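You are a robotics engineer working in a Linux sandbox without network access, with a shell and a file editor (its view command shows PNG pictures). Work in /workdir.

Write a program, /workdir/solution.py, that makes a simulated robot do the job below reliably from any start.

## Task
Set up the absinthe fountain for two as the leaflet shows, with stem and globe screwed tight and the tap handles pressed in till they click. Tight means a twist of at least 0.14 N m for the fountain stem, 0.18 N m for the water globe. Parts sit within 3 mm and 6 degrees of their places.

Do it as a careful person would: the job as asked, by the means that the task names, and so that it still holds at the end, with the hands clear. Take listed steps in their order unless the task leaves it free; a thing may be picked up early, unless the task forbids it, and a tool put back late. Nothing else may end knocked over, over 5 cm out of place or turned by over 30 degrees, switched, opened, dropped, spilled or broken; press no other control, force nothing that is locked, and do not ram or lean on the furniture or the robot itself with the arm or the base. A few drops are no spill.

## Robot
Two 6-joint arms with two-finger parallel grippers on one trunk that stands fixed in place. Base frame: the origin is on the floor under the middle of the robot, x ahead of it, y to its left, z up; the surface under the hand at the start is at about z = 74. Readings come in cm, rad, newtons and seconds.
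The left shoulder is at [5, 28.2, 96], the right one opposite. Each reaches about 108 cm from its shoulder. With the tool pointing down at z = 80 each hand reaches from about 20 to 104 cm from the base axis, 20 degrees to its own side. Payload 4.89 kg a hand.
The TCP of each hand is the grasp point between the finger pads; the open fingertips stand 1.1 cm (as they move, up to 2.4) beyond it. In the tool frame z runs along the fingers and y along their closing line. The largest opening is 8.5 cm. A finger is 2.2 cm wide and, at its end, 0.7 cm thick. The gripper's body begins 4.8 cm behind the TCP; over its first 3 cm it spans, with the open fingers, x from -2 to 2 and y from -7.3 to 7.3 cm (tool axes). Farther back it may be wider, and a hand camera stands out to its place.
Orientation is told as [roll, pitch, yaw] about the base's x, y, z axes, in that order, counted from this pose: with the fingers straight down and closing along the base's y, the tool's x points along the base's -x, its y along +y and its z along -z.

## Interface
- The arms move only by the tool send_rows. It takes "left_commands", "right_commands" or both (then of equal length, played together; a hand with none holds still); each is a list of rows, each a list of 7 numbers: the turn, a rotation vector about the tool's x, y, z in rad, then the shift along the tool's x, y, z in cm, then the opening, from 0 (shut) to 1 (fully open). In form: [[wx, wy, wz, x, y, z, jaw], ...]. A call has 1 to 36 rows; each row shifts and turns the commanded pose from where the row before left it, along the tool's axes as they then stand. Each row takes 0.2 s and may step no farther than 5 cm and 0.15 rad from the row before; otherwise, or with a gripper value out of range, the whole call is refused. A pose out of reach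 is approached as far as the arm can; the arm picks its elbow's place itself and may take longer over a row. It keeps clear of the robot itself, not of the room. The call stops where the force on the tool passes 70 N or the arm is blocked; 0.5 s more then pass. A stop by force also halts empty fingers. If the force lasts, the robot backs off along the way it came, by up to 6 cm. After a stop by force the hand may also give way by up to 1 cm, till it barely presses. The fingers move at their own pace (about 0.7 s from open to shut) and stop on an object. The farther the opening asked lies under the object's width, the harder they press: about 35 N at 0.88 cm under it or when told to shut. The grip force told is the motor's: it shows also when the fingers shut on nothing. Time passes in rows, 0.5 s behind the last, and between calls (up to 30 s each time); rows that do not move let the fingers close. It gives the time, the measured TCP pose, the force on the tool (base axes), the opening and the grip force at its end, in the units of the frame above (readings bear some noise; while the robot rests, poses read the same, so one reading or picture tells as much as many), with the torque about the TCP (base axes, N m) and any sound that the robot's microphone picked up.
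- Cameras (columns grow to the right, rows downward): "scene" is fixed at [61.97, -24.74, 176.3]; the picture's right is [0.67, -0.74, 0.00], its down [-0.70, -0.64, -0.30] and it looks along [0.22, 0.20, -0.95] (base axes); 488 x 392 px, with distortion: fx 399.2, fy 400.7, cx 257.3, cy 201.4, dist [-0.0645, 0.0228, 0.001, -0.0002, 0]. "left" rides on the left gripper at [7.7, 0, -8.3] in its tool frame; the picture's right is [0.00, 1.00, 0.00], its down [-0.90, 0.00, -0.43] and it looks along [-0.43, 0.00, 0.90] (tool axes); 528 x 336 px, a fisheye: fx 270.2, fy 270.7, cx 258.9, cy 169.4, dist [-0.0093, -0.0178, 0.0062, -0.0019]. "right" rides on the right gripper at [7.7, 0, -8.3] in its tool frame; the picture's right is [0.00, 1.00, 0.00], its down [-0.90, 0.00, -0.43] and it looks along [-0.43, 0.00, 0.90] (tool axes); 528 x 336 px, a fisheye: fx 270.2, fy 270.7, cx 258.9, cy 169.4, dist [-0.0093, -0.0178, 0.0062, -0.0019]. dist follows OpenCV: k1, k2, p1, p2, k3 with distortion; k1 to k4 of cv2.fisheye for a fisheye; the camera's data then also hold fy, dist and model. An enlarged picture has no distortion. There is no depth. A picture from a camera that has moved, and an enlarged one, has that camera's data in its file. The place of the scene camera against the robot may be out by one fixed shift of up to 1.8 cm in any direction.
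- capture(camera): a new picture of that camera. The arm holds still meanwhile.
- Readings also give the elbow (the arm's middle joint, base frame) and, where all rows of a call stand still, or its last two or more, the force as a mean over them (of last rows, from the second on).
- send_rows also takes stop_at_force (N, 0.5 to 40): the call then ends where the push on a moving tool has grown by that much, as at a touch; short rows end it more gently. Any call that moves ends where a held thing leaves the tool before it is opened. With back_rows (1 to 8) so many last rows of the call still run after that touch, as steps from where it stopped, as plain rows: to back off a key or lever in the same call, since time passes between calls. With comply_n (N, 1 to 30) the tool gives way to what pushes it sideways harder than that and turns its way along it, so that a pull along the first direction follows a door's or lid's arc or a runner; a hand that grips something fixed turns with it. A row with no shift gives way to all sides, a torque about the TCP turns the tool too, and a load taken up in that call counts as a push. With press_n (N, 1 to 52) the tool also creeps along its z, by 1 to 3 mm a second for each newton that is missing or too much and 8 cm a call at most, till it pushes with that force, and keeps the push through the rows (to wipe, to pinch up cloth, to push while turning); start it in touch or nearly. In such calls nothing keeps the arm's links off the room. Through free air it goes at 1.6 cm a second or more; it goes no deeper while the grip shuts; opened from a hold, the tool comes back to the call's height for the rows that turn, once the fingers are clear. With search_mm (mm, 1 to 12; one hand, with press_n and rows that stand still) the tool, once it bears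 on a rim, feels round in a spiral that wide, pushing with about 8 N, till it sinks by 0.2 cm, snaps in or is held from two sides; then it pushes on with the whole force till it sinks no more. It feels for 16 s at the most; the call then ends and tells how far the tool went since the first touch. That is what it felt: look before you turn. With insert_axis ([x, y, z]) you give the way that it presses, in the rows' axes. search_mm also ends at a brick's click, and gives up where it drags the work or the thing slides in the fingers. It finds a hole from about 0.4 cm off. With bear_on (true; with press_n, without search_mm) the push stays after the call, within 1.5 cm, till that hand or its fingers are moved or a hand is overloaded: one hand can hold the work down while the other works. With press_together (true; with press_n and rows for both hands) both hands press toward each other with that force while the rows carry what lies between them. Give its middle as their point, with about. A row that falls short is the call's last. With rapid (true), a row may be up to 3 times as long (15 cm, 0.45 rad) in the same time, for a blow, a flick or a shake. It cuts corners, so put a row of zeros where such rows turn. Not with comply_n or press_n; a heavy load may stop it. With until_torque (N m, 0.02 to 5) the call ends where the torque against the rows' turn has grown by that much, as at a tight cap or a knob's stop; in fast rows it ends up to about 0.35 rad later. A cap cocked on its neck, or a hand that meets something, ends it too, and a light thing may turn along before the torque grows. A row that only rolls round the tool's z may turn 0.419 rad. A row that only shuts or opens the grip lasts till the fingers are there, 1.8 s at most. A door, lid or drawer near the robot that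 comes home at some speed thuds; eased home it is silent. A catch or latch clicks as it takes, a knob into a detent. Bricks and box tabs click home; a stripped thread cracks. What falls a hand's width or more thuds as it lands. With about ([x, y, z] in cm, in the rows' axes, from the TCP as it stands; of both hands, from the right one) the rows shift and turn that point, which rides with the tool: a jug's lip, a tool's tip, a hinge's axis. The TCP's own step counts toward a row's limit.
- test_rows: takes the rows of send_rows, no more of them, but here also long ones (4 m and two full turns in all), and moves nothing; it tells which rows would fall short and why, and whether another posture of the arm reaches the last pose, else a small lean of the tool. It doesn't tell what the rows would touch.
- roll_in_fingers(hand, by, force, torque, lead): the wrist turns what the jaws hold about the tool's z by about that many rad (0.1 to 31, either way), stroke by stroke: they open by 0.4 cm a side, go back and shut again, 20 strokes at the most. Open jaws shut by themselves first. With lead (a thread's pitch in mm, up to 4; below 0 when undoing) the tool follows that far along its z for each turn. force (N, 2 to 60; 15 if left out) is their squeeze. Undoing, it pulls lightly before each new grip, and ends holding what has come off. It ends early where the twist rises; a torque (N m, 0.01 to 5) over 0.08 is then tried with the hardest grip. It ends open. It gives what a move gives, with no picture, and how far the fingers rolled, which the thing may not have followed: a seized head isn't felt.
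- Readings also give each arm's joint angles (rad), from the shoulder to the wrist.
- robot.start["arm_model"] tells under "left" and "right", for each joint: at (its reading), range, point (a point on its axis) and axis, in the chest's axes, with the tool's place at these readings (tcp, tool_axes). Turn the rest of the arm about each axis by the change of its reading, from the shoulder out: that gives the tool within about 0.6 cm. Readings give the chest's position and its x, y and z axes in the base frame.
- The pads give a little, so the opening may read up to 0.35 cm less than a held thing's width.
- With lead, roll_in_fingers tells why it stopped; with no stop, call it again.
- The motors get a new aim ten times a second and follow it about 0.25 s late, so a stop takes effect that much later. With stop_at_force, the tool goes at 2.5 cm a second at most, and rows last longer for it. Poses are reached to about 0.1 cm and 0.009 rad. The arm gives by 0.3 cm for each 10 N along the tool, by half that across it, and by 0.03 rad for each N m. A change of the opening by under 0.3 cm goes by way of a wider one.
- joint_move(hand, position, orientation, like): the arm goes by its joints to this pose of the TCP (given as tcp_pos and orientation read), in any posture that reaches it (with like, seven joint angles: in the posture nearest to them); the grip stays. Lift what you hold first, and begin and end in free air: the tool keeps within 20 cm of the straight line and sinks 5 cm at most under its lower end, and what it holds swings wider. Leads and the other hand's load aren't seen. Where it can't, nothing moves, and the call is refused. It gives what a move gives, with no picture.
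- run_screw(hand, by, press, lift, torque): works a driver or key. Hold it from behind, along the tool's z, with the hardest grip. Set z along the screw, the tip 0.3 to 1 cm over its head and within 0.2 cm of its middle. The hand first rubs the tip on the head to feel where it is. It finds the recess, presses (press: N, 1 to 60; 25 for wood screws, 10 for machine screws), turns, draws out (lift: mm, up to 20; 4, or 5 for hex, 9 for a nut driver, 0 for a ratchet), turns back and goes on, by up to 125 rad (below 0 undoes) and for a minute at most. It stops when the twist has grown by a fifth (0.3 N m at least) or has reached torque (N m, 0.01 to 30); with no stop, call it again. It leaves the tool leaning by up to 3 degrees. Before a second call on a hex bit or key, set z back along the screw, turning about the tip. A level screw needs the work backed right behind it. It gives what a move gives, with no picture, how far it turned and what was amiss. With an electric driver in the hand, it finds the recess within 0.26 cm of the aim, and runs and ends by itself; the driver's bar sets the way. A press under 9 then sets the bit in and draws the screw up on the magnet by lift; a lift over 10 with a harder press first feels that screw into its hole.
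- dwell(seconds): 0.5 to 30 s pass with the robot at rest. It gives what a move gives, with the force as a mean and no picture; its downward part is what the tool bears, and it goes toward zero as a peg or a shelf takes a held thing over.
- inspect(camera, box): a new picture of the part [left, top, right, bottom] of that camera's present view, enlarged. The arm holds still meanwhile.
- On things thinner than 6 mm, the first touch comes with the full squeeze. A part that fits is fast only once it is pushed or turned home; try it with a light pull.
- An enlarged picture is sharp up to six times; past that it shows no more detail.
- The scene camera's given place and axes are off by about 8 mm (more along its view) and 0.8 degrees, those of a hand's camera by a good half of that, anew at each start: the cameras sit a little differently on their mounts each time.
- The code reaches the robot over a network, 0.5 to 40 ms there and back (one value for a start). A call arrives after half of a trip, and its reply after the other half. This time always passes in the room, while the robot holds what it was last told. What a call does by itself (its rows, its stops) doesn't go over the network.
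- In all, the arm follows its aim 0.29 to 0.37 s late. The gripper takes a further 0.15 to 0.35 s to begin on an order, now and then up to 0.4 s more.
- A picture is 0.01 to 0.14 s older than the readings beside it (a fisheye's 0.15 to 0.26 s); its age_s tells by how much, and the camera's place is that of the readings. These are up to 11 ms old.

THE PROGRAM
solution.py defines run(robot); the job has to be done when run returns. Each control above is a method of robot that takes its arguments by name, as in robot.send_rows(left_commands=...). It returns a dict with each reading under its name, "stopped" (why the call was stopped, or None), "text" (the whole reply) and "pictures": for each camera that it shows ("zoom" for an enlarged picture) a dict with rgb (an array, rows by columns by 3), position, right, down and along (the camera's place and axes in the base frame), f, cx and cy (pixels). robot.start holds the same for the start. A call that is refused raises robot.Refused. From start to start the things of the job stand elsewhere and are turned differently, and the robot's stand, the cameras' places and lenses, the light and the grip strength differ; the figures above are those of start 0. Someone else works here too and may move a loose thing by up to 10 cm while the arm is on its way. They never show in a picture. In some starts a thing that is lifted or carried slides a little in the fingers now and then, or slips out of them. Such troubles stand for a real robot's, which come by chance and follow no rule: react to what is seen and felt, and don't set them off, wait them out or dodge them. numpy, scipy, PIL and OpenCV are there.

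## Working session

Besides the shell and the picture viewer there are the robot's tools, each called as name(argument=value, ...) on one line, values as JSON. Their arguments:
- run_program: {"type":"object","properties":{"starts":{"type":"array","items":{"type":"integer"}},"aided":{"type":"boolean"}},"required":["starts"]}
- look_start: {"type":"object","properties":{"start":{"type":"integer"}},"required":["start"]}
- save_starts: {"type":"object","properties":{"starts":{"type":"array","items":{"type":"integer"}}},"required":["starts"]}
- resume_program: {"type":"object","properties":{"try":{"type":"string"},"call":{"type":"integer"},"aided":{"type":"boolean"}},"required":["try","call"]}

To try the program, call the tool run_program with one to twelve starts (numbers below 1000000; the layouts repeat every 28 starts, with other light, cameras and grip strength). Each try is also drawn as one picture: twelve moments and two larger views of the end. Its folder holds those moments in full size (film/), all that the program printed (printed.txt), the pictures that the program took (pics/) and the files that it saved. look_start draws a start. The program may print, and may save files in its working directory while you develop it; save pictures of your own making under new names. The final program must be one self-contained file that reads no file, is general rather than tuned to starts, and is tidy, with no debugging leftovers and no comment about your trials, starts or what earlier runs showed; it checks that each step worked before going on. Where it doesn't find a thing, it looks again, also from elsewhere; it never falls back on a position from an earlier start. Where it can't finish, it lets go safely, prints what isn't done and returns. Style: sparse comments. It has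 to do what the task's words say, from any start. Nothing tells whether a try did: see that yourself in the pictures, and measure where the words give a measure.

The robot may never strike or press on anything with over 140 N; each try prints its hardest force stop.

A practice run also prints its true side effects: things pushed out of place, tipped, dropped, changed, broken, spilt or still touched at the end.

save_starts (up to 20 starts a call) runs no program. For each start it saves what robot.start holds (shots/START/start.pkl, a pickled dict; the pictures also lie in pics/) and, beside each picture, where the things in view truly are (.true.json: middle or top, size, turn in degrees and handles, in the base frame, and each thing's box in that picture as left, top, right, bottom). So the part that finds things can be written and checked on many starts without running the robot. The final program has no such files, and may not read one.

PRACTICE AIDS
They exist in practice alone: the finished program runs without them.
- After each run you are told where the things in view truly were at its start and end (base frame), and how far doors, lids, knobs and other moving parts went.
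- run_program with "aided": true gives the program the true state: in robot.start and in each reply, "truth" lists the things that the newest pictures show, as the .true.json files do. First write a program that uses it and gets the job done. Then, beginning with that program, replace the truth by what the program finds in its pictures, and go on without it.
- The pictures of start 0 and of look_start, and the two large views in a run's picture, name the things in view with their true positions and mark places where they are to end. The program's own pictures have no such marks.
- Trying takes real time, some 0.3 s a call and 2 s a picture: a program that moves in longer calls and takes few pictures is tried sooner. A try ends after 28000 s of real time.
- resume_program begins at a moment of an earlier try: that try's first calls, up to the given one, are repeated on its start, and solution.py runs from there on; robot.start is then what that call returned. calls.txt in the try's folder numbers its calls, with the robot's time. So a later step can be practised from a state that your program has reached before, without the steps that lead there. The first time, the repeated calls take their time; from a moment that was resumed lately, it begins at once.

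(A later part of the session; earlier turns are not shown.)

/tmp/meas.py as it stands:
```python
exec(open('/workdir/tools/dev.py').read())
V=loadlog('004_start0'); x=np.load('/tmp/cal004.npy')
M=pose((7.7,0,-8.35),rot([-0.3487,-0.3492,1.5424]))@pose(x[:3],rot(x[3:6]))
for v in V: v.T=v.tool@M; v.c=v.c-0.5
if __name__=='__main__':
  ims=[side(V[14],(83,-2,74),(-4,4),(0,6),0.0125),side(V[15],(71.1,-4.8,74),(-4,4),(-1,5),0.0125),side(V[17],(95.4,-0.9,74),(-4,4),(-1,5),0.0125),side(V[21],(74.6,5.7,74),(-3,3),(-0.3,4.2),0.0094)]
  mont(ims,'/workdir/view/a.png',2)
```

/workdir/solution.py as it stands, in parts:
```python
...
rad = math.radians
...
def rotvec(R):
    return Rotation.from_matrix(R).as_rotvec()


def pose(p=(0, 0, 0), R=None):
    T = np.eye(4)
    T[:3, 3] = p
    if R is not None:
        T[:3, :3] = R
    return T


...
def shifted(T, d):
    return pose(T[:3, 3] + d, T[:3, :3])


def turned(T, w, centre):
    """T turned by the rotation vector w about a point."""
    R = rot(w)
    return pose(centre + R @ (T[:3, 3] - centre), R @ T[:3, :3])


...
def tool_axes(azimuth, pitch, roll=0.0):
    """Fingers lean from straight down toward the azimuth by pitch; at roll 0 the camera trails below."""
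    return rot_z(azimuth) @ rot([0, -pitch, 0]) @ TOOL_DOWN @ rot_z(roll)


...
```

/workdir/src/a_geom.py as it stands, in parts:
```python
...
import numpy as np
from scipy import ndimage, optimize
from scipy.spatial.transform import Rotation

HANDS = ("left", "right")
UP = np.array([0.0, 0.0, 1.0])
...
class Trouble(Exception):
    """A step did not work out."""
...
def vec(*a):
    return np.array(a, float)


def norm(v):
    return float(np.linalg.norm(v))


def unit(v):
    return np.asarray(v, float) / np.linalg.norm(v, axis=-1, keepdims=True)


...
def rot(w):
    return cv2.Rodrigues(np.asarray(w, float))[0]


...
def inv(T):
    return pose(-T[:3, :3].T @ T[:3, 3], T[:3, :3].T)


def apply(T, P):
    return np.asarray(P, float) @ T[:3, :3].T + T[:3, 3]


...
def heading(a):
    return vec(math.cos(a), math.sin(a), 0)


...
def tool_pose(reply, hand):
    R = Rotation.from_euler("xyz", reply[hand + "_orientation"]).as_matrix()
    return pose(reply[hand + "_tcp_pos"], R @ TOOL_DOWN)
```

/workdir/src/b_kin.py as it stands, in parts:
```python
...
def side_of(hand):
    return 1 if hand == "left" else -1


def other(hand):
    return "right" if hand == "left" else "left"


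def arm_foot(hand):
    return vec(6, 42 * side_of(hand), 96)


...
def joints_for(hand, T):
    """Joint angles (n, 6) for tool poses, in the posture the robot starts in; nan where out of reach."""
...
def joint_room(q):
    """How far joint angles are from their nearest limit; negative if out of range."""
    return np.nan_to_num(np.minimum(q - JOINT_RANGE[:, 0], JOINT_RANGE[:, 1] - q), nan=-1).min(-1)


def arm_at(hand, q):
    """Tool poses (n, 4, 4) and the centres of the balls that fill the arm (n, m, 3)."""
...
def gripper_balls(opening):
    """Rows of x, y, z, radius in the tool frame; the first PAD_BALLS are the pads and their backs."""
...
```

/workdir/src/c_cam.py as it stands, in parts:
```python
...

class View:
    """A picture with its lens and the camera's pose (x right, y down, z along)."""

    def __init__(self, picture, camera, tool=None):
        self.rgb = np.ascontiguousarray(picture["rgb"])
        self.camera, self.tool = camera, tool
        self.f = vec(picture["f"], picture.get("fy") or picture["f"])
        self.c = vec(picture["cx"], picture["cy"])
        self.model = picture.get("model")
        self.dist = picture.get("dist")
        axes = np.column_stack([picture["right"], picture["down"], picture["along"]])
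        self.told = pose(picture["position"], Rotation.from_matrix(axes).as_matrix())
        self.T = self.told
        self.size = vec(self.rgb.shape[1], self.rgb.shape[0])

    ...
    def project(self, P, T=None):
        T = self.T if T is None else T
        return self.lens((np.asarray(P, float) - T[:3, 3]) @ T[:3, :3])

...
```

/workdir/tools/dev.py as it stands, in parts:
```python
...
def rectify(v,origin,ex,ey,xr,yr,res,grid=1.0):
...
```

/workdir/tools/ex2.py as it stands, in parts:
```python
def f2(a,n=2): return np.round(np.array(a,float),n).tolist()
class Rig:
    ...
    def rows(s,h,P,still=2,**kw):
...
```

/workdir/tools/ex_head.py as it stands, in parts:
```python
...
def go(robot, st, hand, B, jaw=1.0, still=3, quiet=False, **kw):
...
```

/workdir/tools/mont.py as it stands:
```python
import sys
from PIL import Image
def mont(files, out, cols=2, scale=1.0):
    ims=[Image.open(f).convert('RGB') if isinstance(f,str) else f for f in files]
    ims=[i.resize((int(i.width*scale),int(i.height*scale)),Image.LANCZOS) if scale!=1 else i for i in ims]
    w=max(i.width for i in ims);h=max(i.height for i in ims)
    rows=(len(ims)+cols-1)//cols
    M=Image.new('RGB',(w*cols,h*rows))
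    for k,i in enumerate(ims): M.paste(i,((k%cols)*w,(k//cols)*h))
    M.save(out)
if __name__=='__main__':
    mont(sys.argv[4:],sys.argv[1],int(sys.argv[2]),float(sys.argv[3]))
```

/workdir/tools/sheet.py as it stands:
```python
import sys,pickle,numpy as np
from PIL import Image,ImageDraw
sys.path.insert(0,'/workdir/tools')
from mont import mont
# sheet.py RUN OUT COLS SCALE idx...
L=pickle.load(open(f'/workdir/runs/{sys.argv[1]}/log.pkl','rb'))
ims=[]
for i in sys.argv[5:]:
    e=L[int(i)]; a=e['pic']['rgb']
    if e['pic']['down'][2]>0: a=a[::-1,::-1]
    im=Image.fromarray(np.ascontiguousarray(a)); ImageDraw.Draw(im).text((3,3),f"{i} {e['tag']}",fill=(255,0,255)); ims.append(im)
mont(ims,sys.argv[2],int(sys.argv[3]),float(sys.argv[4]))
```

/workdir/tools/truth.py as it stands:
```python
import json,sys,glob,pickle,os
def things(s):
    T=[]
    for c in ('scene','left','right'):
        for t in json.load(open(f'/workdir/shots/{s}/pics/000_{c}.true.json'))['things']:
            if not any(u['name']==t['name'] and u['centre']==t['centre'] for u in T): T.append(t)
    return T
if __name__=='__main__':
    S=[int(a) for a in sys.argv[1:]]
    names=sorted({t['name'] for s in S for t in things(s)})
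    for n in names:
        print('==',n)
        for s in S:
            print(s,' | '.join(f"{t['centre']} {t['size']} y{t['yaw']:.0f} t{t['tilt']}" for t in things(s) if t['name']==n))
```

View /workdir/view/a.png

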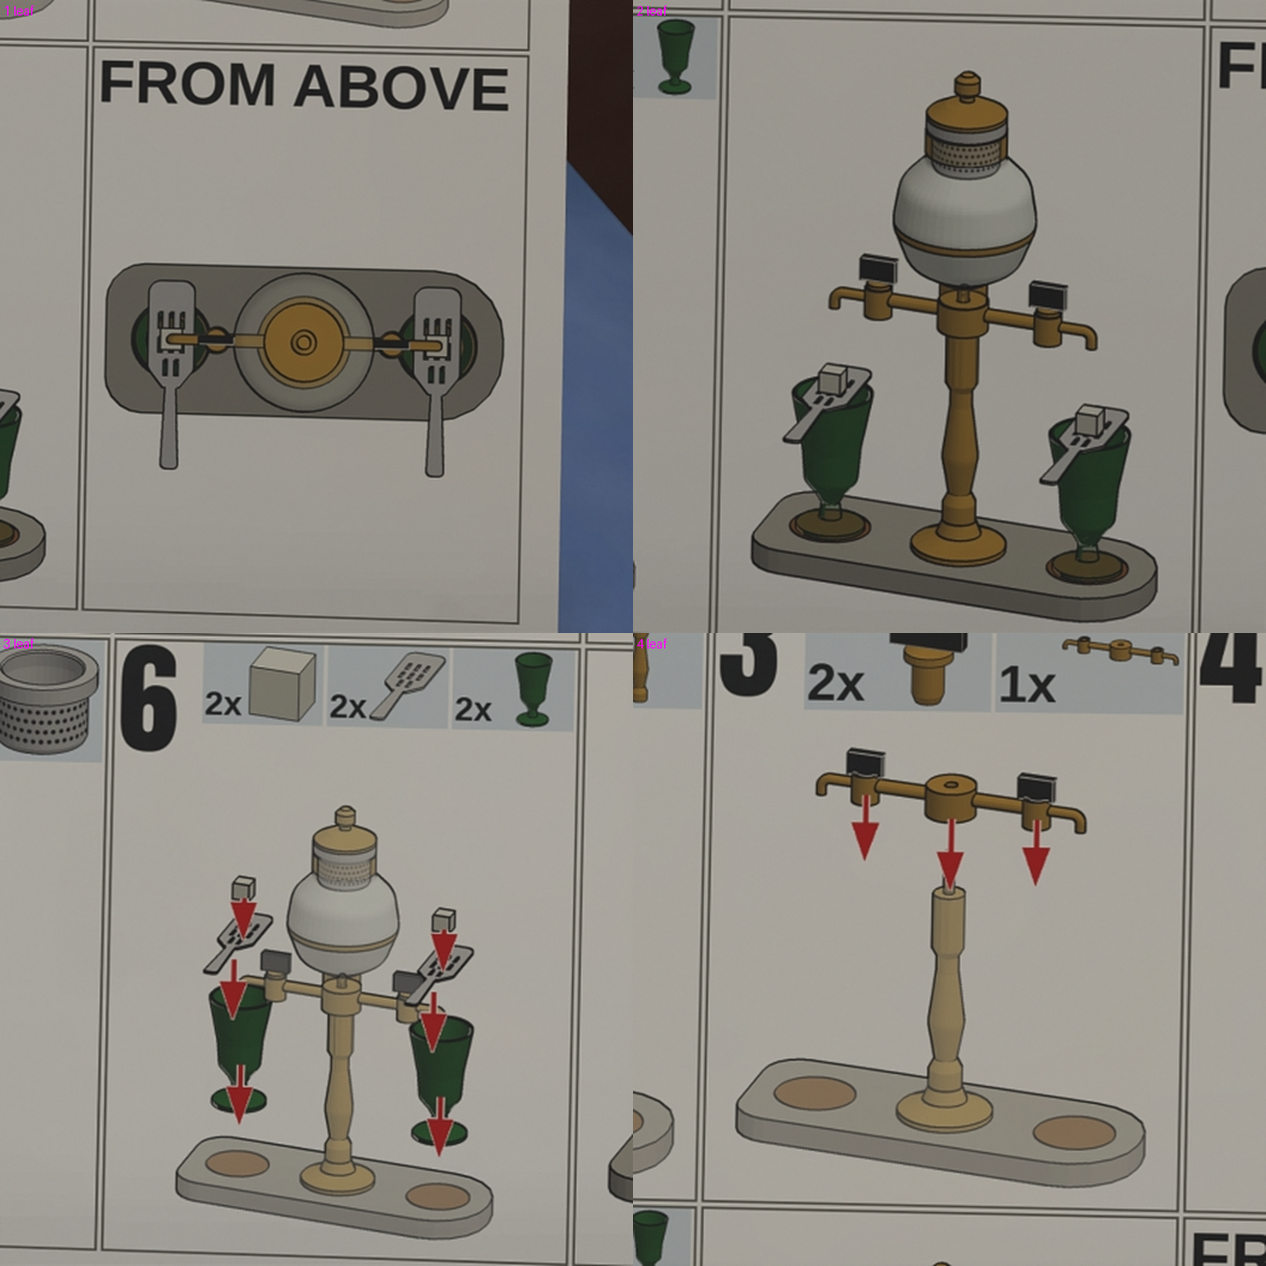

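View /workdir/view/b.png

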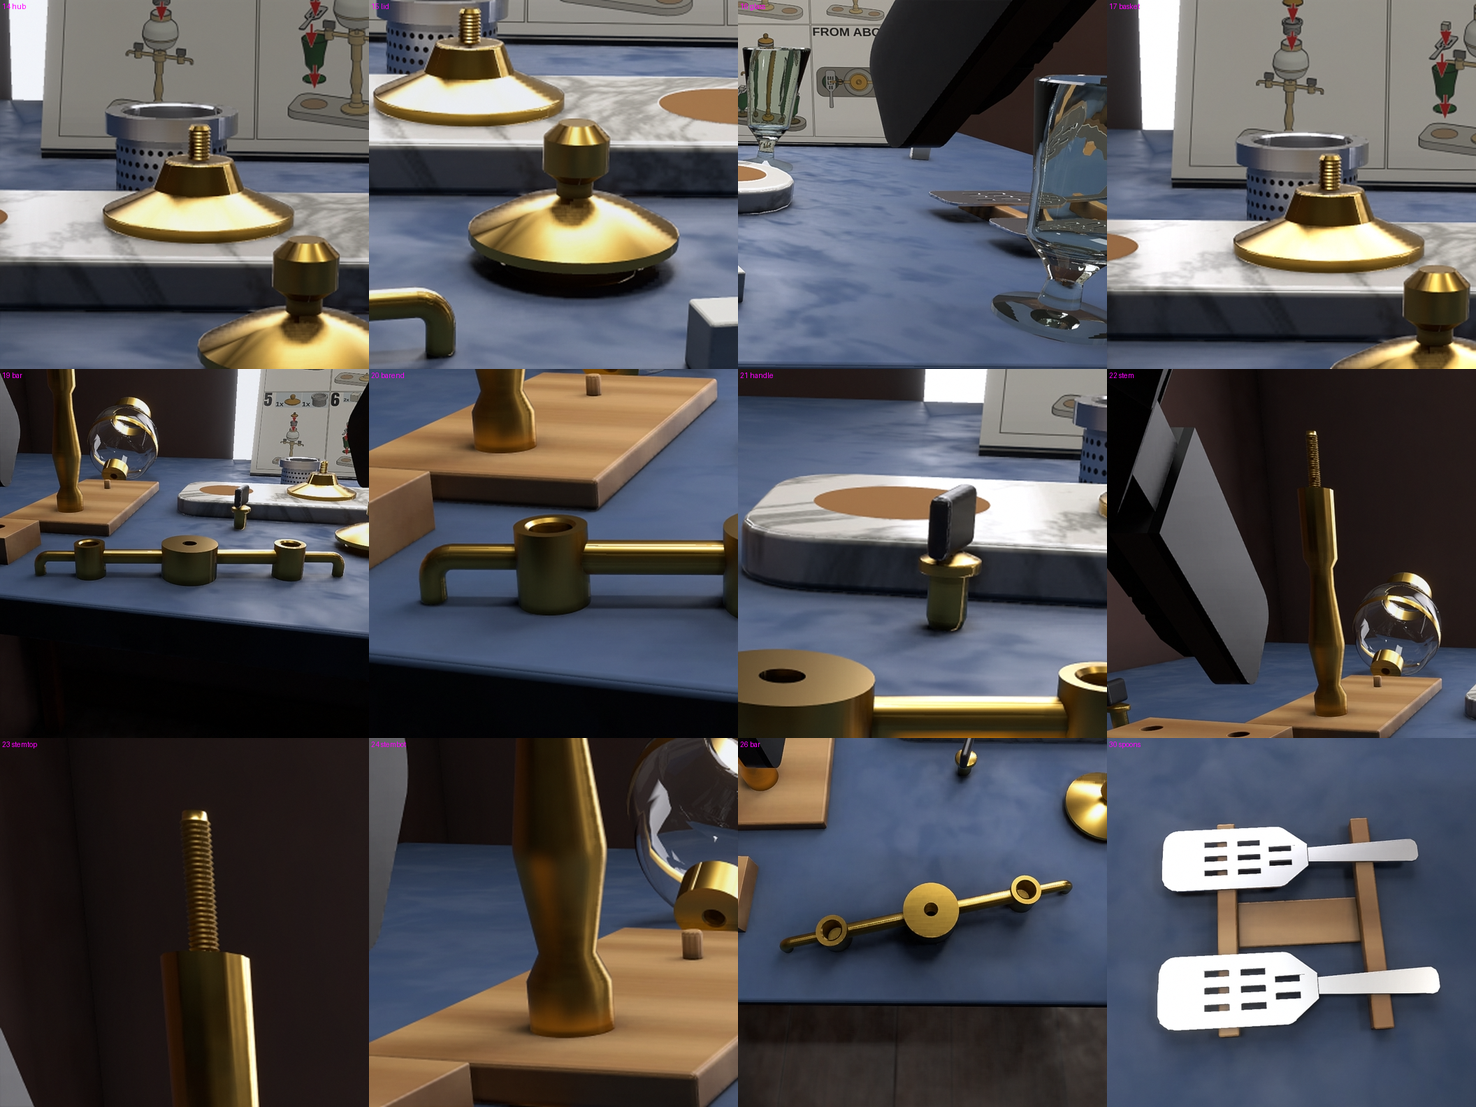

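```bash
cd /workdir && python3 - <<'E'
import re
s=open('src/c_cam.py').read()
s=s.replace('self.c = vec(picture["cx"], picture["cy"])','self.c = vec(picture["cx"], picture["cy"]) - 0.5')
open('src/c_cam.py','w').write(s)
E
sed -i 's/; v.c=v.c-0.5//' /tmp/meas.py
cat > /tmp/t1.py <<'E'
exec(open('/workdir/tools/dev.py').read())
from truth import things
ims=[]
for s in range(20):
    st=pickle.load(open(f'/workdir/shots/{s}/start.pkl','rb'))
    v=View(st['pictures']['scene'],'scene')
    ims.append(rectify(v,(0,0,74),(0,-1,0),(1,0,0),(-80,80),(30,165),0.45,0))
    if s==0: print({k:(x if k!='rgb' else 0) for k,x in st['pictures']['scene'].items()}); print([t for t in things(s) if t['name'] in('leaflet','water globe')])
mont(ims,'/workdir/view/a.png',5)
E
python3 /tmp/t1.py
```

```text
{'position': array([ 61.97, -24.74, 176.3 ]), 'right': array([ 0.674, -0.739,  0.   ]), 'down': array([-0.704, -0.643, -0.301]), 'along': array([ 0.222,  0.203, -0.954]), 'f': 399.2, 'cx': 257.3, 'cy': 201.4, 'fy': 400.7, 'dist': array([-0.065,  0.023,  0.001, -0.   ,  0.   ]), 'model': 'radial', 'age_s': 0.101, 'rgb': 0}
[{'name': 'water globe', 'centre': [97.1, 23.8, 79.3], 'size': [10.2, 10.0, 13.5], 'yaw': 93.0, 'tilt': 54, 'foot_top_z': [71.3, 87.3], 'box': [193, 74, 234, 126]}]
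```

View /workdir/view/a.png

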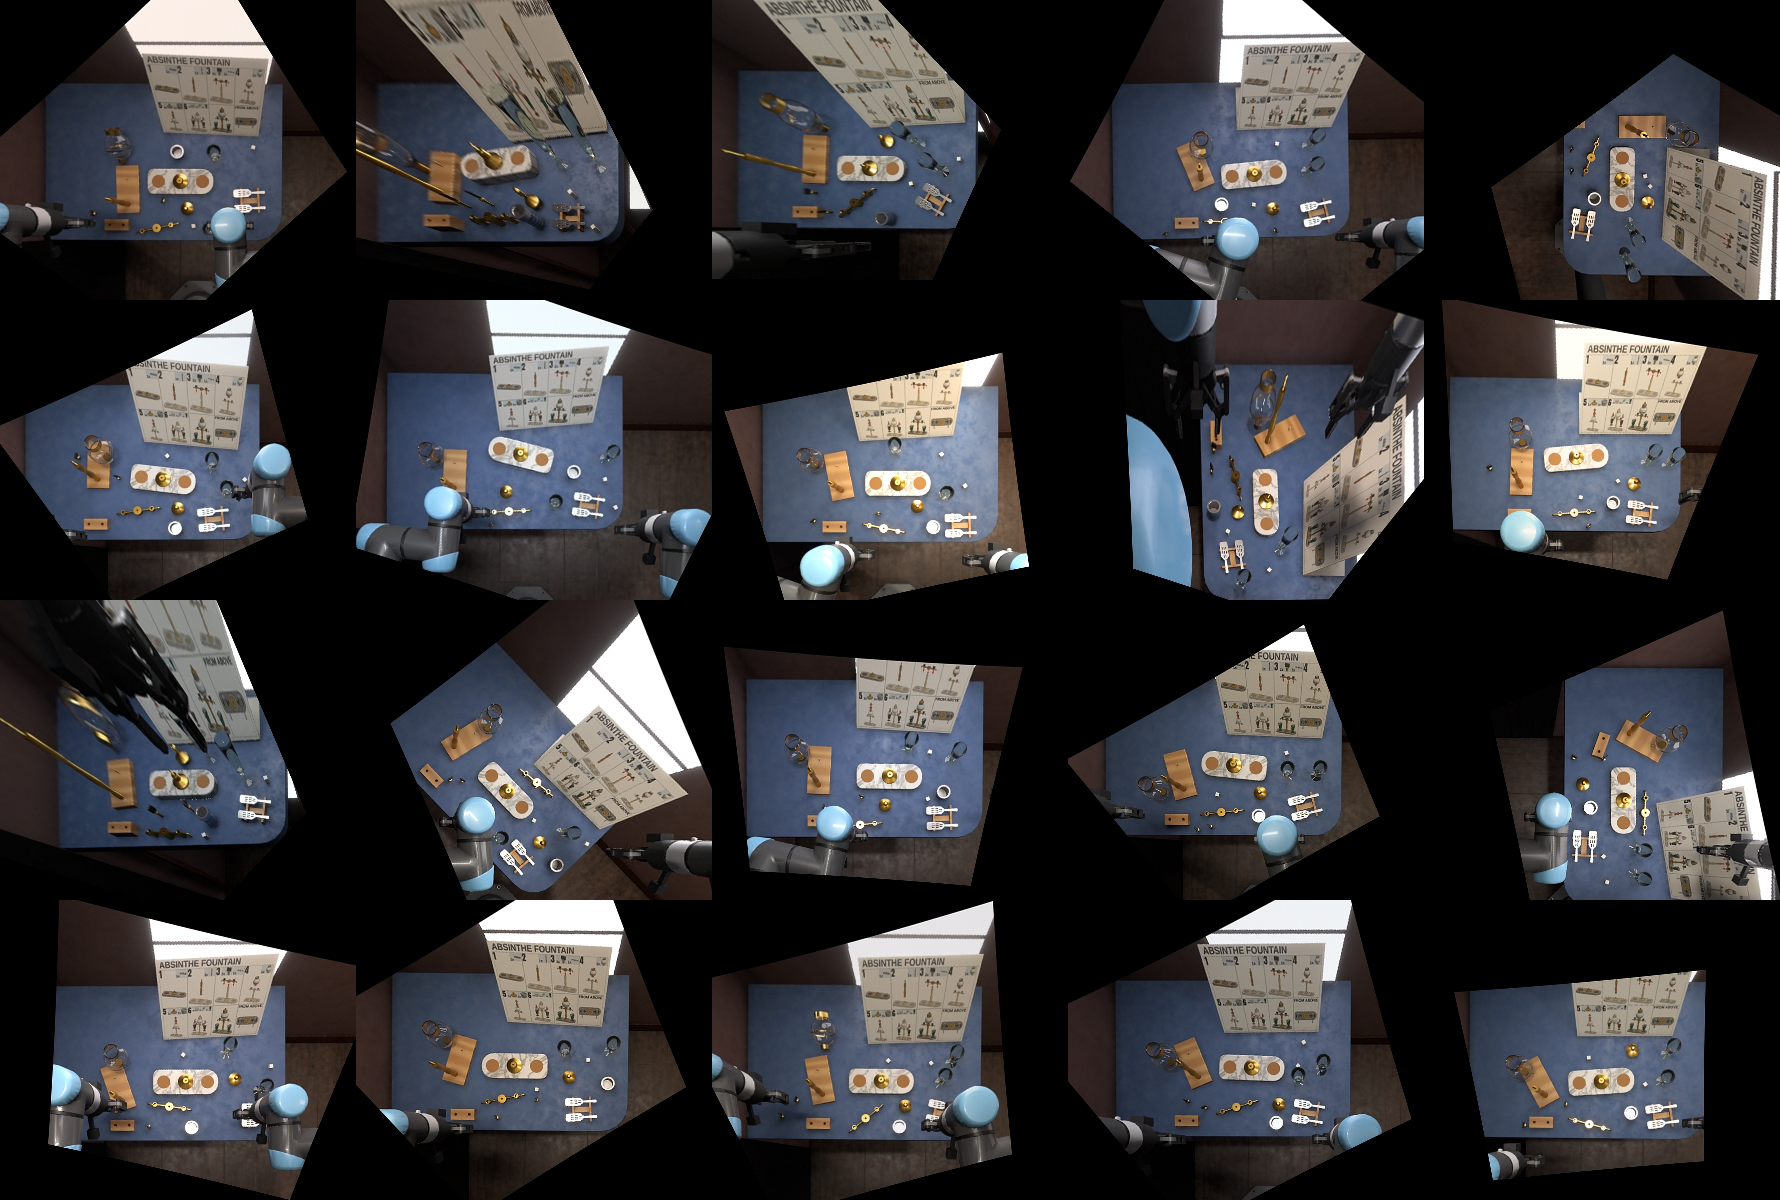

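```bash
cd /workdir && cat > /tmp/explore.py <<'E'
def run(robot):
    g=Rig(robot); h='right'
    B=pose((75,-10,104),tool_axes(rad(20),rad(30)))
    def rep(tag):
        T=g.T(h); C=g.cmd[h]
        print(tag,g.r['time'],'mm-goal',f2(10*(T[:3,3]-B[:3,3])),'mrad',f2(1000*rotvec(T[:3,:3]@B[:3,:3].T),1),'cmd-goal',f2(10*(C[:3,3]-B[:3,3])),f2(1000*rotvec(C[:3,:3]@B[:3,:3].T),1))
    g.go(h,B); rep('arrive'); print(g.r['text'])
    for k in range(2):
        g.rows(h,[],still=3); rep('still')
    for k in range(5):
        A=g.T(h); g.rows(h,[A,shifted(A,vec(0.02,0,0))],still=2); rep('x+0.2mm')
    for k in range(5):
        A=g.T(h); g.rows(h,[A,shifted(A,vec(0,0.03,0))],still=2); rep('y+0.3mm')
    for k in range(3):
        A=g.T(h); g.rows(h,[A,shifted(A,vec(0,-0.05,0))],still=2); rep('y-0.5mm')
    for k in range(4):
        A=g.T(h); g.rows(h,[A,turned(A,vec(0,0.003,0),A[:3,3])],still=2); rep('ry+3')
    for k in range(4):
        g.go(h,B); rep('fix')
    for d in ((5,0,0),(0,5,0),(0,0,5),(-5,0,0),(0,-5,0)):
        g.go(h,shifted(B,vec(*d))); g.go(h,B,step=1.0,still=3); rep('from %s'%(d,)); g.go(h,B); rep(' fix')
    A=g.T(h); g.rows(h,[A,shifted(A,vec(0,0,-1))],still=0,stop_at_force=3); rep('down 10 guarded'); print(g.r['text'])
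    r=robot.capture(camera=h); print(r['text'], list(r))
    r=robot.dwell(seconds=1); print(r['text'])
E
cat src/*.py tools/ex_head.py tools/ex2.py /tmp/explore.py > solution.py
```

```text
(no output)
```

run_program(starts=[0])

```text
start 0: the program ran to its end; ended at 60 s after 42 calls; force stops 0; side effects: none; picture: runs/008_start0/film.png
truly, at the start (base frame, cm): fountain base middle [83.0, -2.0, 76.6], turned -90.0 degrees; tap crossbar middle [62.5, 8.3, 75.1], turned 103.0 degrees; ice basket middle [95.4, -0.9, 75.9], turned -173.0 degrees; fountain lid middle [71.1, -4.8, 76.0], turned -88.0 degrees; absinthe glass middle [93.4, -17.3, 79.3], turned 88.0 degrees; slotted spoon middle [71.4, -32.5, 75.3], turned -87.0 degrees; sugar cube middle [98.2, -33.9, 74.8], turned 70.0 degrees; absinthe glass middle [62.3, -15.8, 79.3], turned -172.0 degrees; slotted spoon middle [78.2, -32.2, 75.3], turned -87.0 degrees; sugar cube middle [63.5, -7.7, 74.8], turned -81.0 degrees; fountain stem middle [73.1, 21.3, 84.3], turned 2.0 degrees; tap handle middle [74.6, 5.7, 75.9], turned -15.0 degrees; tap handle middle [68.8, 36.3, 75.9], turned 16.0 degrees; water globe middle [97.1, 23.8, 79.3], turned 93.0 degrees; drying block middle [63.8, 26.0, 75.0], turned -90.0 degrees; spoon rest middle [74.8, -32.6, 74.6], turned -87.0 degrees
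truly, at the end (base frame, cm): fountain base middle [83.0, -2.0, 76.6], turned -90.0 degrees; tap crossbar middle [62.5, 8.3, 75.1], turned 103.0 degrees; ice basket middle [95.4, -0.9, 75.9], turned -173.0 degrees; fountain lid middle [71.1, -4.8, 76.0], turned -88.0 degrees; absinthe glass middle [93.4, -17.3, 79.3], turned 88.0 degrees; slotted spoon middle [71.4, -32.5, 75.3], turned -87.0 degrees; sugar cube middle [98.2, -33.9, 74.8], turned 70.0 degrees; absinthe glass middle [62.3, -15.8, 79.3], turned -172.0 degrees; slotted spoon middle [78.2, -32.2, 75.3], turned -87.0 degrees; sugar cube middle [63.5, -7.7, 74.8], turned -81.0 degrees; fountain stem middle [73.1, 21.3, 84.3], turned 2.0 degrees; tap handle middle [74.6, 5.7, 75.9], turned -15.0 degrees; tap handle middle [68.8, 36.3, 75.9], turned 16.0 degrees; water globe middle [97.1, 23.8, 79.3], turned 93.0 degrees; drying block middle [63.8, 26.0, 75.0], turned -90.0 degrees; peg board middle [79.6, 21.5, 75.1], turned -88.0 degrees
 -0.4]
 fix 41.5 mm-goal [0.0, 0.4, 0.0] mrad [3.5, 3.0, -1.6] cmd-goal [-0.45, 0.6, -0.55] [3.7, 1.7, 0.7]
from (0, 0, 5) 45.5 mm-goal [-1.5, 1.8, -1.7] mrad [-1.5, -1.0, -1.1] cmd-goal [-0.6, 1.38, -2.25] [1.7, -0.3, 3.3]
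 fix 46.7 mm-goal [0.4, -0.4, -0.5] mrad [-1.5, -1.0, -1.1] cmd-goal [0.91, -0.42, -0.55] [3.2, 0.6, 4.4]
from (-5, 0, 0) 50.5 mm-goal [-0.3, -0.2, 0.5] mrad [2.1, -0.7, -1.1] cmd-goal [-0.69, -0.75, 0.1] [1.2, -1.4, -1.0]
 fix 51.7 mm-goal [-0.3, -0.2, 0.5] mrad [2.1, -0.7, -1.1] cmd-goal [-0.39, -0.55, -0.4] [-0.9, -0.7, 0.1]
from (0, -5, 0) 55.7 mm-goal [-0.8, 0.1, -2.2] mrad [2.1, -0.7, -1.1] cmd-goal [-1.65, -0.25, -1.31] [-5.2, 0.8, 2.2]
 fix 56.9 mm-goal [-0.2, -0.2, 0.1] mrad [-11.0, -0.2, -1.0] cmd-goal [-0.84, -0.33, 0.89] [-7.3, 1.5, 3.2]
down 10 guarded 58.0 mm-goal [-0.2, -0.2, -9.9] mrad [-10.3, -2.1, -3.1] cmd-goal [-0.86, -0.3, -9.11] [-7.3, 1.5, 3.2]
time: 58.0
left_tcp_pos: [63.92, 24.2, 103.36]
left_orientation: [0.0, 0.0, 0.0]
left_ft_force: [0.1, 0.8, -0.7]
left_ft_torque: [-0.03, 0.0, 0.02]
left_gripper_width: 8.51
left_gripper_force: 0.1
left_joint angles: [0.075, 0.264, 0.0, 1.552, 1.815, 1.571, 0.075]
left_elbow: [17.01, 40.48, 137.12]
right_tcp_pos: [74.98, -10.02, 103.01]
right_orientation: [-0.012, -0.522, 0.352]
right_ft_force: [0.8, -0.5, 0.4]
right_ft_torque: [0.0, 0.03, -0.03]
right_gripper_width: 8.51
right_gripper_force: 0.0
right_joint angles: [0.243, 0.436, 0.0, 1.541, 2.498, 1.527, -0.096]
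right_elbow: [23.34, -37.1, 134.53]
right joints allow a turn about the tool's z of: [3.142, -2.967]
chest position: [0.0, -0.01, 96.0]
chest axes: [[1.0, 0.0, 0.0], [0.0, 1.0, 0.0], [0.0, 0.0, 1.0]]
taken ['stopped', 'text', 'taken', 'pictures']
time: 59.6
left_tcp_pos: [63.93, 24.19, 103.36]
left_orientation: [0.0, 0.0, 0.0]
left_ft_force: [-0.4, 0.4, 0.1]
left_mean force: [-0.04, 0.04, 0.05]
left_ft_torque: [-0.03, 0.02, 0.03]
left_gripper_width: 8.51
left_gripper_force: 0.0
left_joint angles: [0.075, 0.264, 0.0, 1.552, 1.815, 1.571, 0.075]
left_elbow: [17.01, 40.48, 137.12]
right_tcp_pos: [74.97, -10.02, 103.01]
right_orientation: [-0.012, -0.52, 0.352]
right_ft_force: [0.4, -0.5, -0.1]
right_mean force: [-0.28, 0.08, 0.08]
right_ft_torque: [0.0, -0.04, 0.01]
right_gripper_width: 8.51
right_gripper_force: 0.0
right_joint angles: [0.243, 0.436, 0.0, 1.541, 2.496, 1.527, -0.096]
right_elbow: [23.08, -36.84, 134.46]
chest position: [0.0, -0.01, 96.0]
chest axes: [[1.0, 0.0, 0.0], [0.0, 1.0, 0.0], [0.0, 0.0, 1.0]]
```

```bash
cd /workdir && grep -E "mm-goal" runs/008_start0/printed.txt | cut -c1-130; python3 -c "
import pickle
st=pickle.load(open('shots/0/start.pkl','rb')); print(st['right_orientation'], st['right_tcp_pos'], type(st['right_tcp_pos'])); print({k:(x if k!='rgb' else 0) for k,x in st['pictures']['right'].items()})
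import numpy as np; print(repr(st['pictures']['right']['position'].tolist()),st['pictures']['right']['along'].tolist())"
```

```text
arrive 2.1 mm-goal [0.3, 0.9, -1.6] mrad [-1.5, -1.0, -1.1] cmd-goal [0.0, -0.0, 0.0] [-0.0, 0.0, -0.0]
still 3.4 mm-goal [0.3, 0.9, -1.7] mrad [-1.5, -1.0, -1.1] cmd-goal [0.0, -0.0, 0.0] [-0.0, 0.0, -0.0]
still 4.6 mm-goal [0.3, 0.9, -1.6] mrad [-1.5, -1.0, -1.1] cmd-goal [0.0, -0.0, 0.0] [-0.0, 0.0, -0.0]
x+0.2mm 5.9 mm-goal [0.3, 0.9, -1.6] mrad [-1.5, -1.0, -1.1] cmd-goal [0.2, 0.0, -0.0] [-0.0, 0.0, -0.0]
x+0.2mm 7.2 mm-goal [0.9, 0.2, -1.0] mrad [-1.5, -1.0, -1.1] cmd-goal [0.4, 0.0, -0.0] [0.0, 0.0, -0.0]
x+0.2mm 8.4 mm-goal [0.9, 0.2, -0.9] mrad [-1.5, -1.0, -1.1] cmd-goal [0.6, 0.0, -0.0] [-0.0, 0.0, -0.0]
x+0.2mm 9.7 mm-goal [0.9, 0.3, 0.3] mrad [-1.5, -1.0, -1.1] cmd-goal [0.8, 0.0, -0.0] [0.0, 0.0, -0.0]
x+0.2mm 11.0 mm-goal [0.9, 0.3, 0.2] mrad [-1.5, -1.0, -1.1] cmd-goal [1.0, 0.0, -0.0] [0.0, 0.0, -0.0]
y+0.3mm 12.2 mm-goal [0.9, 0.3, 0.2] mrad [-1.5, -1.0, -1.1] cmd-goal [1.0, 0.3, -0.0] [0.0, 0.0, -0.0]
y+0.3mm 13.5 mm-goal [1.4, 0.8, 0.2] mrad [-1.5, -1.0, -1.1] cmd-goal [1.0, 0.6, -0.0] [0.0, 0.0, -0.0]
y+0.3mm 14.8 mm-goal [1.4, 0.7, 0.2] mrad [-1.5, -1.0, -1.1] cmd-goal [1.0, 0.9, 0.0] [0.0, 0.0, -0.0]
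y+0.3mm 16.0 mm-goal [1.4, 0.7, 0.2] mrad [-1.5, -1.0, -1.1] cmd-goal [1.0, 1.2, 0.0] [0.0, 0.0, -0.0]
y+0.3mm 17.3 mm-goal [1.4, 0.7, 0.2] mrad [-1.5, -1.0, -1.1] cmd-goal [1.0, 1.5, 0.0] [0.0, 0.0, -0.0]
y-0.5mm 18.6 mm-goal [1.4, 0.7, 0.2] mrad [-1.5, -1.0, -1.1] cmd-goal [1.0, 1.0, 0.0] [0.0, 0.0, -0.0]
y-0.5mm 19.8 mm-goal [1.4, 0.7, 0.2] mrad [-1.5, -1.0, -1.1] cmd-goal [1.0, 0.5, -0.0] [0.0, 0.0, -0.0]
y-0.5mm 21.1 mm-goal [1.5, -0.7, 0.4] mrad [-1.5, -1.0, -1.1] cmd-goal [1.0, 0.0, -0.0] [0.0, 0.0, -0.0]
ry+3 22.4 mm-goal [1.5, -0.7, 0.4] mrad [-1.5, -1.0, -1.1] cmd-goal [1.0, 0.0, -0.0] [-0.0, 3.0, 0.0]
ry+3 23.6 mm-goal [2.0, 0.1, 0.4] mrad [-1.5, -1.0, -1.1] cmd-goal [1.0, 0.0, -0.0] [-0.0, 6.0, 0.0]
ry+3 24.9 mm-goal [2.1, 0.1, 0.5] mrad [-1.0, 13.0, -0.1] cmd-goal [1.0, 0.0, -0.0] [-0.0, 9.0, 0.0]
ry+3 26.1 mm-goal [2.1, 0.1, 0.6] mrad [-1.0, 13.0, -0.1] cmd-goal [1.0, 0.0, -0.0] [-0.0, 12.0, 0.0]
fix 27.4 mm-goal [-0.4, 0.0, -0.4] mrad [-1.8, -0.0, -1.1] cmd-goal [-1.1, -0.1, -0.6] [1.0, -1.0, 0.1]
fix 28.7 mm-goal [-0.4, 0.0, -0.4] mrad [-1.8, -0.0, -1.1] cmd-goal [-0.7, -0.1, -0.2] [2.9, -1.0, 1.2]
fix 29.9 mm-goal [1.1, -0.1, 0.5] mrad [-1.8, -0.0, -1.1] cmd-goal [-0.3, -0.1, 0.2] [4.7, -1.0, 2.2]
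fix 31.2 mm-goal [-0.6, -0.3, -0.3] mrad [11.6, -1.6, -1.0] cmd-goal [-1.4, -0.0, -0.3] [6.5, -0.9, 3.3]
from (5, 0, 0) 35.2 mm-goal [0.0, 1.8, -0.1] mrad [-1.8, -0.0, -1.1] cmd-goal [-1.1, 1.9, 0.04] [-3.6, 1.6, -3.6]
 fix 36.4 mm-goal [-0.1, 0.2, -0.1] mrad [-1.8, -0.0, -1.1] cmd-goal [-1.1, 0.1, 0.14] [-1.8, 1.6, -2.5]
from (0, 5, 0) 40.2 mm-goal [0.7, -0.4, -0.3] mrad [-1.8, -0.0, -1.1] cmd-goal [0.25, 0.2, -0.85] [1.9, 1.6, -0.4]
 fix 41.5 mm-goal [0.0, 0.4, 0.0] mrad [3.5, 3.0, -1.6] cmd-goal [-0.45, 0.6, -0.55] [3.7, 1.7, 0.7]
from (0, 0, 5) 45.5 mm-goal [-1.5, 1.8, -1.7] mrad [-1.5, -1.0, -1.1] cmd-goal [-0.6, 1.38, -2.25] [1.7, -0.3, 3.3]
 fix 46.7 mm-goal [0.4, -0.4, -0.5] mrad [-1.5, -1.0, -1.1] cmd-goal [0.91, -0.42, -0.55] [3.2, 0.6, 4.4]
from (-5, 0, 0) 50.5 mm-goal [-0.3, -0.2, 0.5] mrad [2.1, -0.7, -1.1] cmd-goal [-0.69, -0.75, 0.1] [1.2, -1.4, -1.0]
 fix 51.7 mm-goal [-0.3, -0.2, 0.5] mrad [2.1, -0.7, -1.1] cmd-goal [-0.39, -0.55, -0.4] [-0.9, -0.7, 0.1]
from (0, -5, 0) 55.7 mm-goal [-0.8, 0.1, -2.2] mrad [2.1, -0.7, -1.1] cmd-goal [-1.65, -0.25, -1.31] [-5.2, 0.8, 2.2]
 fix 56.9 mm-goal [-0.2, -0.2, 0.1] mrad [-11.0, -0.2, -1.0] cmd-goal [-0.84, -0.33, 0.89] [-7.3, 1.5, 3.2]
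down 10 guarded 58.0 mm-goal [-0.2, -0.2, -9.9] mrad [-10.3, -2.1, -3.1] cmd-goal [-0.86, -0.3, -9.11] [-7.3, 1.5, 3.2]
[0.0, 0.0, 0.0] [63.35, -24.43, 99.97] <class 'list'>
{'position': array([ 55.57, -24.52, 108.32]), 'right': array([-2.e-04,  1.e+00, -2.e-04]), 'down': array([9.025e-01, 3.000e-04, 4.306e-01]), 'along': array([ 4.306e-01, -2.000e-04, -9.025e-01]), 'f': 270.2, 'cx': 258.9, 'cy': 169.4, 'fy': 270.7, 'dist': array([-0.0093, -0.0178,  0.0062, -0.0019]), 'model': 'fisheye', 'age_s': 0.217, 'rgb': 0}
[55.57, -24.52, 108.32] [0.4306, -0.0002, -0.9025]
```

```bash
cd /workdir
cat > src/e_world.py <<'E'


# ---------------------------------------------------------------- the room, and ways through it

TABLE_SIZE = vec(70, 106)
ROOMY = 2.5


class Thing:
    def __init__(self, kind, T):
        self.kind, self.shape, self.T = kind, SHAPES[kind], T
        self.placed = False

    def middle(self):
        return apply(self.T, self.shape.middle)

    def distance(self, P, limit):
        d = np.linalg.norm(P - self.middle(), axis=1) - self.shape.radius
        near = d < limit
        if near.any():
            Q = (P[near] - self.T[:3, 3]) @ self.T[:3, :3]
            d[near] = self.shape.distance(Q, limit[near] if np.ndim(limit) else limit)
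        return d


class Arm:
    """load: the held thing; grip: its pose in the tool frame; aim: the commanded pose."""

    def __init__(self, hand):
        self.hand, self.mount = hand, MOUNT
        self.T = self.aim = self.force = self.torque = self.load = self.grip = None
        self.opening = self.width = FULL_OPENING

    def joints(self):
        return joints_for(self.hand, self.T)[0]

    def bulk(self):
        """Centres and radii of balls round the whole arm."""
        balls = np.array([(0, 0, -12, 7), (6, 0, -10, 4), (0, 4, -5, 4), (0, -4, -5, 4), (0, 3, 0, 3), (0, -3, 0, 3)])
        arm = arm_at(self.hand, self.joints()[None])[1][0]
        return np.vstack([arm, apply(self.T, balls[:, :3])]), np.r_[ARM_RADII, balls[:, 3]]


class World:
    """The table's frame has x toward its back wall and y toward its side wall."""

    def __init__(self):
        self.things, self.table = [], None
        self.floor = TABLE_Z
        self.arms = {hand: Arm(hand) for hand in HANDS}

    def all(self, kind):
        return [t for t in self.things if t.kind == kind]

    def one(self, kind):
        return next(iter(self.all(kind)), None)

    def standing(self):
        return [t for t in self.things if all(t is not arm.load for arm in self.arms.values())]

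    def from_rim(self, P):
        """How far points lie inside the table's edge."""
        Q = apply(inv(self.table), P)[..., :2]
        return np.minimum((TABLE_SIZE / 2 - np.abs(Q)).min(-1), (Q.sum(-1) + TABLE_SIZE.sum() / 2 - 7) / 1.41)

    def distance(self, P, limit, skip=(), floor=True):
        d = (TABLE_SIZE / 2 - 1 - apply(inv(self.table), P)[:, :2]).min(1)
        if floor:
            d = np.minimum(d, P[:, 2] - self.floor)
        things = [t for t in self.standing() if t not in skip]
        lowest = P[:, 2] - limit
        for thing in things:
            near = np.flatnonzero(lowest < thing.middle()[2] + thing.shape.radius)
            if len(near):
                d[near] = np.minimum(d[near], thing.distance(P[near], limit[near]))
        return d

    def slack(self, hand, q, opening, skip=(), load=None, touching=None):
        """Room left round arm, gripper and load (points in the tool frame), up to ROOMY, for each posture."""
        T, arm = arm_at(hand, q)
        balls = gripper_balls(opening)
        grip = balls[:, :3] @ T[:, :3, :3].transpose(0, 2, 1) + T[:, None, :3, 3]
        P = np.concatenate([arm, grip], 1)
        radii = np.r_[ARM_RADII + 1, balls[:, 3] + np.where(np.arange(len(balls)) < PAD_BALLS, 0.05, 0.25)]
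        d = self.distance(P.reshape(-1, 3), np.tile(radii + ROOMY, len(q)), skip).reshape(len(q), -1)
        room = (d - radii).min(1)
        own = np.linalg.norm(arm[:, :7, None] - grip[:, None, -8:], axis=-1) - balls[-8:, 3]
        room = np.minimum(room, own.min((1, 2)) - 4)
        if load is not None:
            Q = load @ T[:, :3, :3].transpose(0, 2, 1) + T[:, None, :3, 3]
            d = self.distance(Q.reshape(-1, 3), np.full(Q.size // 3, ROOMY), [*skip, *(touching or ())], touching is None)
            room = np.minimum(room, d.reshape(len(q), -1).min(1) - 0.1)
            P, radii = np.concatenate([P, Q[:, ::8]], 1), np.r_[radii, np.ones(Q[:, ::8].shape[1])]
        centres, sizes = self.arms[other(hand)].bulk()
        apart = distance.cdist(P.reshape(-1, 3), centres) - sizes
        return np.minimum(np.minimum(room, (apart.min(1).reshape(len(q), -1) - radii).min(1) - 1.5), ROOMY)

    def carried(self, hand):
        arm = self.arms[hand]
        return None if arm.load is None else apply(arm.grip, arm.load.shape.skin)

    def route(self, hand, goal, opening):
        """Postures from the present one to the goal pose, joined by free straight moves of the joints."""
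        arm, load = self.arms[hand], self.carried(hand)
        ends = [arm.T, goal]
        poses = list(ends)
        for T in ends:
            back = -unit(T[:3, 2] * [1, 1, 0] + [1e-3, 0, 0])
            poses += [shifted(T, up * UP + out * back) for up, out in
                      ((4, 0), (9, 0), (16, 0), (28, 0), (0, 6), (0, 13), (4, 7), (10, 12), (20, 14), (32, 20), (4, 24))]
            poses += [shifted(T, 5 * UP + 9 * side * np.cross(back, UP)) for side in (1, -1)]
        rng = np.random.default_rng(0)
        for _ in range(70):
            bearing = rng.uniform(-1.1, 0.3) * side_of(hand)
            p = arm_foot(hand) + rng.uniform(45, 90) * heading(bearing) + rng.uniform(2, 34) * UP
            poses.append(pose(p, tool_axes(bearing + rng.normal(0, 0.7), rng.uniform(0, 1.1), rng.normal(0, 0.7))))
        q = joints_for(hand, np.array(poses))
        if np.isnan(q[:2]).any():
            return None
        q = q[np.r_[True, True, joint_room(q[2:]) > 0.05]]
        room = self.slack(hand, q, opening, load=load)
        T = arm_at(hand, q)[0]

        def wanted(T):
            ramps = [room[k] + 0.25 * np.linalg.norm(T[:, :3, 3] - ends[k][:3, 3], axis=1) - 0.25 for k in (0, 1)]
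            return np.minimum(np.minimum(*ramps), ROOMY - 0.5)

        keep = room >= wanted(T)
        q, T = q[keep], T[keep]
        cost = distance.cdist(T[:, :3, 3], T[:, :3, 3]) + 22 * distance.cdist(q, q) + 12
        free = set()
        for _ in range(250):
            before = csgraph.dijkstra(cost, indices=0, return_predecessors=True)[1]
            if before[1] < 0:
                return None
            path = [1]
            while path[0]:
                path.insert(0, before[path[0]])
            for a, b in zip(path, path[1:]):
                if (a, b) not in free:
                    way = np.linspace(q[a], q[b], max(4, int(cost[a, b] / 2.2)))
                    if (self.slack(hand, way, opening, load=load) < wanted(arm_at(hand, way)[0])).any():
                        cost[a, b] = cost[b, a] = 0
                        break
                    free.add((a, b))
            else:
                return q[path]
        return None
E
cat > src/f_robot.py <<'E'


# ---------------------------------------------------------------- moving and looking

def eased(length, top, gain):
    """Fractions of a way, with steps that grow and shrink by gain and stay under top."""
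    n = 1
    while True:
        steps = np.minimum(np.minimum(np.arange(1, n + 1), np.arange(n, 0, -1)) * gain, top)
        if steps.sum() >= length:
            return np.cumsum(steps) / steps.sum()
        n += 1


class Rig:
    def __init__(self, robot, world):
        self.robot, self.world, self.arms = robot, world, world.arms
        self.read(robot.start)

    def read(self, reply):
        self.reply = reply
        for hand, arm in self.arms.items():
            arm.T, arm.width = tool_pose(reply, hand), reply[hand + "_gripper_width"]
            arm.force = vec(*reply.get(hand + "_mean force", reply[hand + "_ft_force"]))
            arm.torque = vec(*reply[hand + "_ft_torque"])
            if arm.load is not None:
                arm.load.T = arm.T @ arm.grip
            off = None if arm.aim is None else inv(arm.aim) @ arm.T
            if off is None or norm(off[:3, 3]) > 0.5 or norm(rotvec(off[:3, :3])) > 0.04:
                arm.aim = arm.T

    def follow(self, ways, still=2, **options):
        """Sends the hands through their lists of poses; returns why it stopped early, if it did."""
        rows, count = {}, max(map(len, ways.values())) + still
        for hand, poses in ways.items():
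            arm = self.arms[hand]
            steps = [inv(a) @ b for a, b in zip([arm.aim, *poses], poses)]
            steps += [np.eye(4)] * (count - len(steps))
            jaw = min(1.0, arm.opening / FULL_OPENING)
            rows[hand] = [[*rotvec(D[:3, :3]).tolist(), *D[:3, 3].tolist(), jaw] for D in steps]
        for first in range(0, count, 36):
            reply = self.robot.send_rows(**{h + "_commands": r[first:first + 36] for h, r in rows.items()}, **options)
            for hand, poses in ways.items():
                if reply["stopped"]:
                    self.arms[hand].aim = None
                elif poses:
                    self.arms[hand].aim = poses[min(first + 35, len(poses) - 1)]
            self.read(reply)
            if reply["stopped"]:
                break
        return reply["stopped"]

    def line(self, hand, goal, speed=2.0, still=2, **options):
        A = self.arms[hand].aim
        d, w = goal[:3, 3] - A[:3, 3], rotvec(A[:3, :3].T @ goal[:3, :3])
        poses = [pose(A[:3, 3] + s * d, A[:3, :3] @ rot(s * w)) for s in eased(max(norm(d), 32 * norm(w)), speed, 0.7)]
        return self.follow({hand: poses}, still, **options)

    def travel(self, hand, goal):
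        arm = self.arms[hand]
        path = self.world.route(hand, goal, arm.opening if arm.load is None else arm.width)
        if path is None:
            raise Trouble(f"no free way for the {hand} arm")
        path[0] = joints_for(hand, arm.aim)[0]
        poses = []
        for a, b in zip(path, path[1:]):
            T = arm_at(hand, np.linspace(a, b, 17))[0]
            turn = Rotation.from_matrix(T[1:, :3, :3] @ T[:-1, :3, :3].transpose(0, 2, 1)).magnitude()
            length = 16 * max(np.linalg.norm(np.diff(T[:, :3, 3], axis=0), axis=1).max(), 32 * turn.max())
            poses += list(arm_at(hand, a + np.outer(eased(length, 4.4, 1.5 if arm.load is None else 1.0), b - a))[0])
        stopped = self.follow({hand: poses}, still=3)
        if stopped:
            raise Trouble(f"the {hand} arm was stopped on its way: {stopped}")

    def settle(self, hand, point, goal, within=0.06, tries=4):
        """Shifts the hand till a point of the tool frame is at the goal, sideways."""
        arm = self.arms[hand]
        for _ in range(tries):
            miss = goal - apply(arm.T, point)
            if norm(miss[:2]) < within and abs(miss[2]) < 2.5 * within:
                break
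            self.follow({hand: [shifted(arm.aim, 0.85 * miss)]})

    def jaws(self, hand, opening):
        self.arms[hand].opening = opening
        self.follow({hand: []}, still=1)

    def view(self, camera, picture):
        if camera == "scene":
            return View(picture, camera)
        view = View(picture, camera, self.arms[camera].T)
        view.T, view.opening = view.tool @ self.arms[camera].mount, self.arms[camera].width
        return view

    def capture(self, camera):
        return self.view(camera, self.robot.capture(camera=camera)["pictures"][camera])

    def zoom(self, hand, points):
        """An enlarged picture round the points, from where the hand is."""
        lens = self.view(hand, self.robot.start["pictures"][hand])
        uv = np.clip(lens.project(points), 0, lens.size)
        half = np.clip(0.56 * np.ptp(uv, axis=0).max() + 8, 37, lens.size[1] / 2)
        centre = np.clip((uv.min(0) + uv.max(0)) / 2, half, lens.size - half)
        box = np.r_[centre - half, centre + half].round().astype(int).tolist()
        return self.view(hand, self.robot.inspect(camera=hand, box=box)["pictures"]["zoom"])
E
python3 - <<'E'
s=open('/workdir/src/a_geom.py').read()
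s=s.replace("from scipy import ndimage, optimize\n","from scipy import ndimage, optimize\nfrom scipy.sparse import csgraph\nfrom scipy.spatial import distance\n")
open('/workdir/src/a_geom.py','w').write(s)
s=open('/workdir/src/c_cam.py').read()
s=s.replace("class View:","MOUNT = pose((7.7, 0, -8.35), rot([-0.3487, -0.3492, 1.5424]))\n\n\nclass View:")
s=s.replace("self.camera, self.tool = camera, tool","self.camera, self.tool, self.opening = camera, tool, FULL_OPENING")
open('/workdir/src/c_cam.py','w').write(s)
E
python3 tools/sheet.py 007_start4 view/a.png 3 1.0 0 1 2 3 4 5 6 7 8
```

```text
(no output)
```

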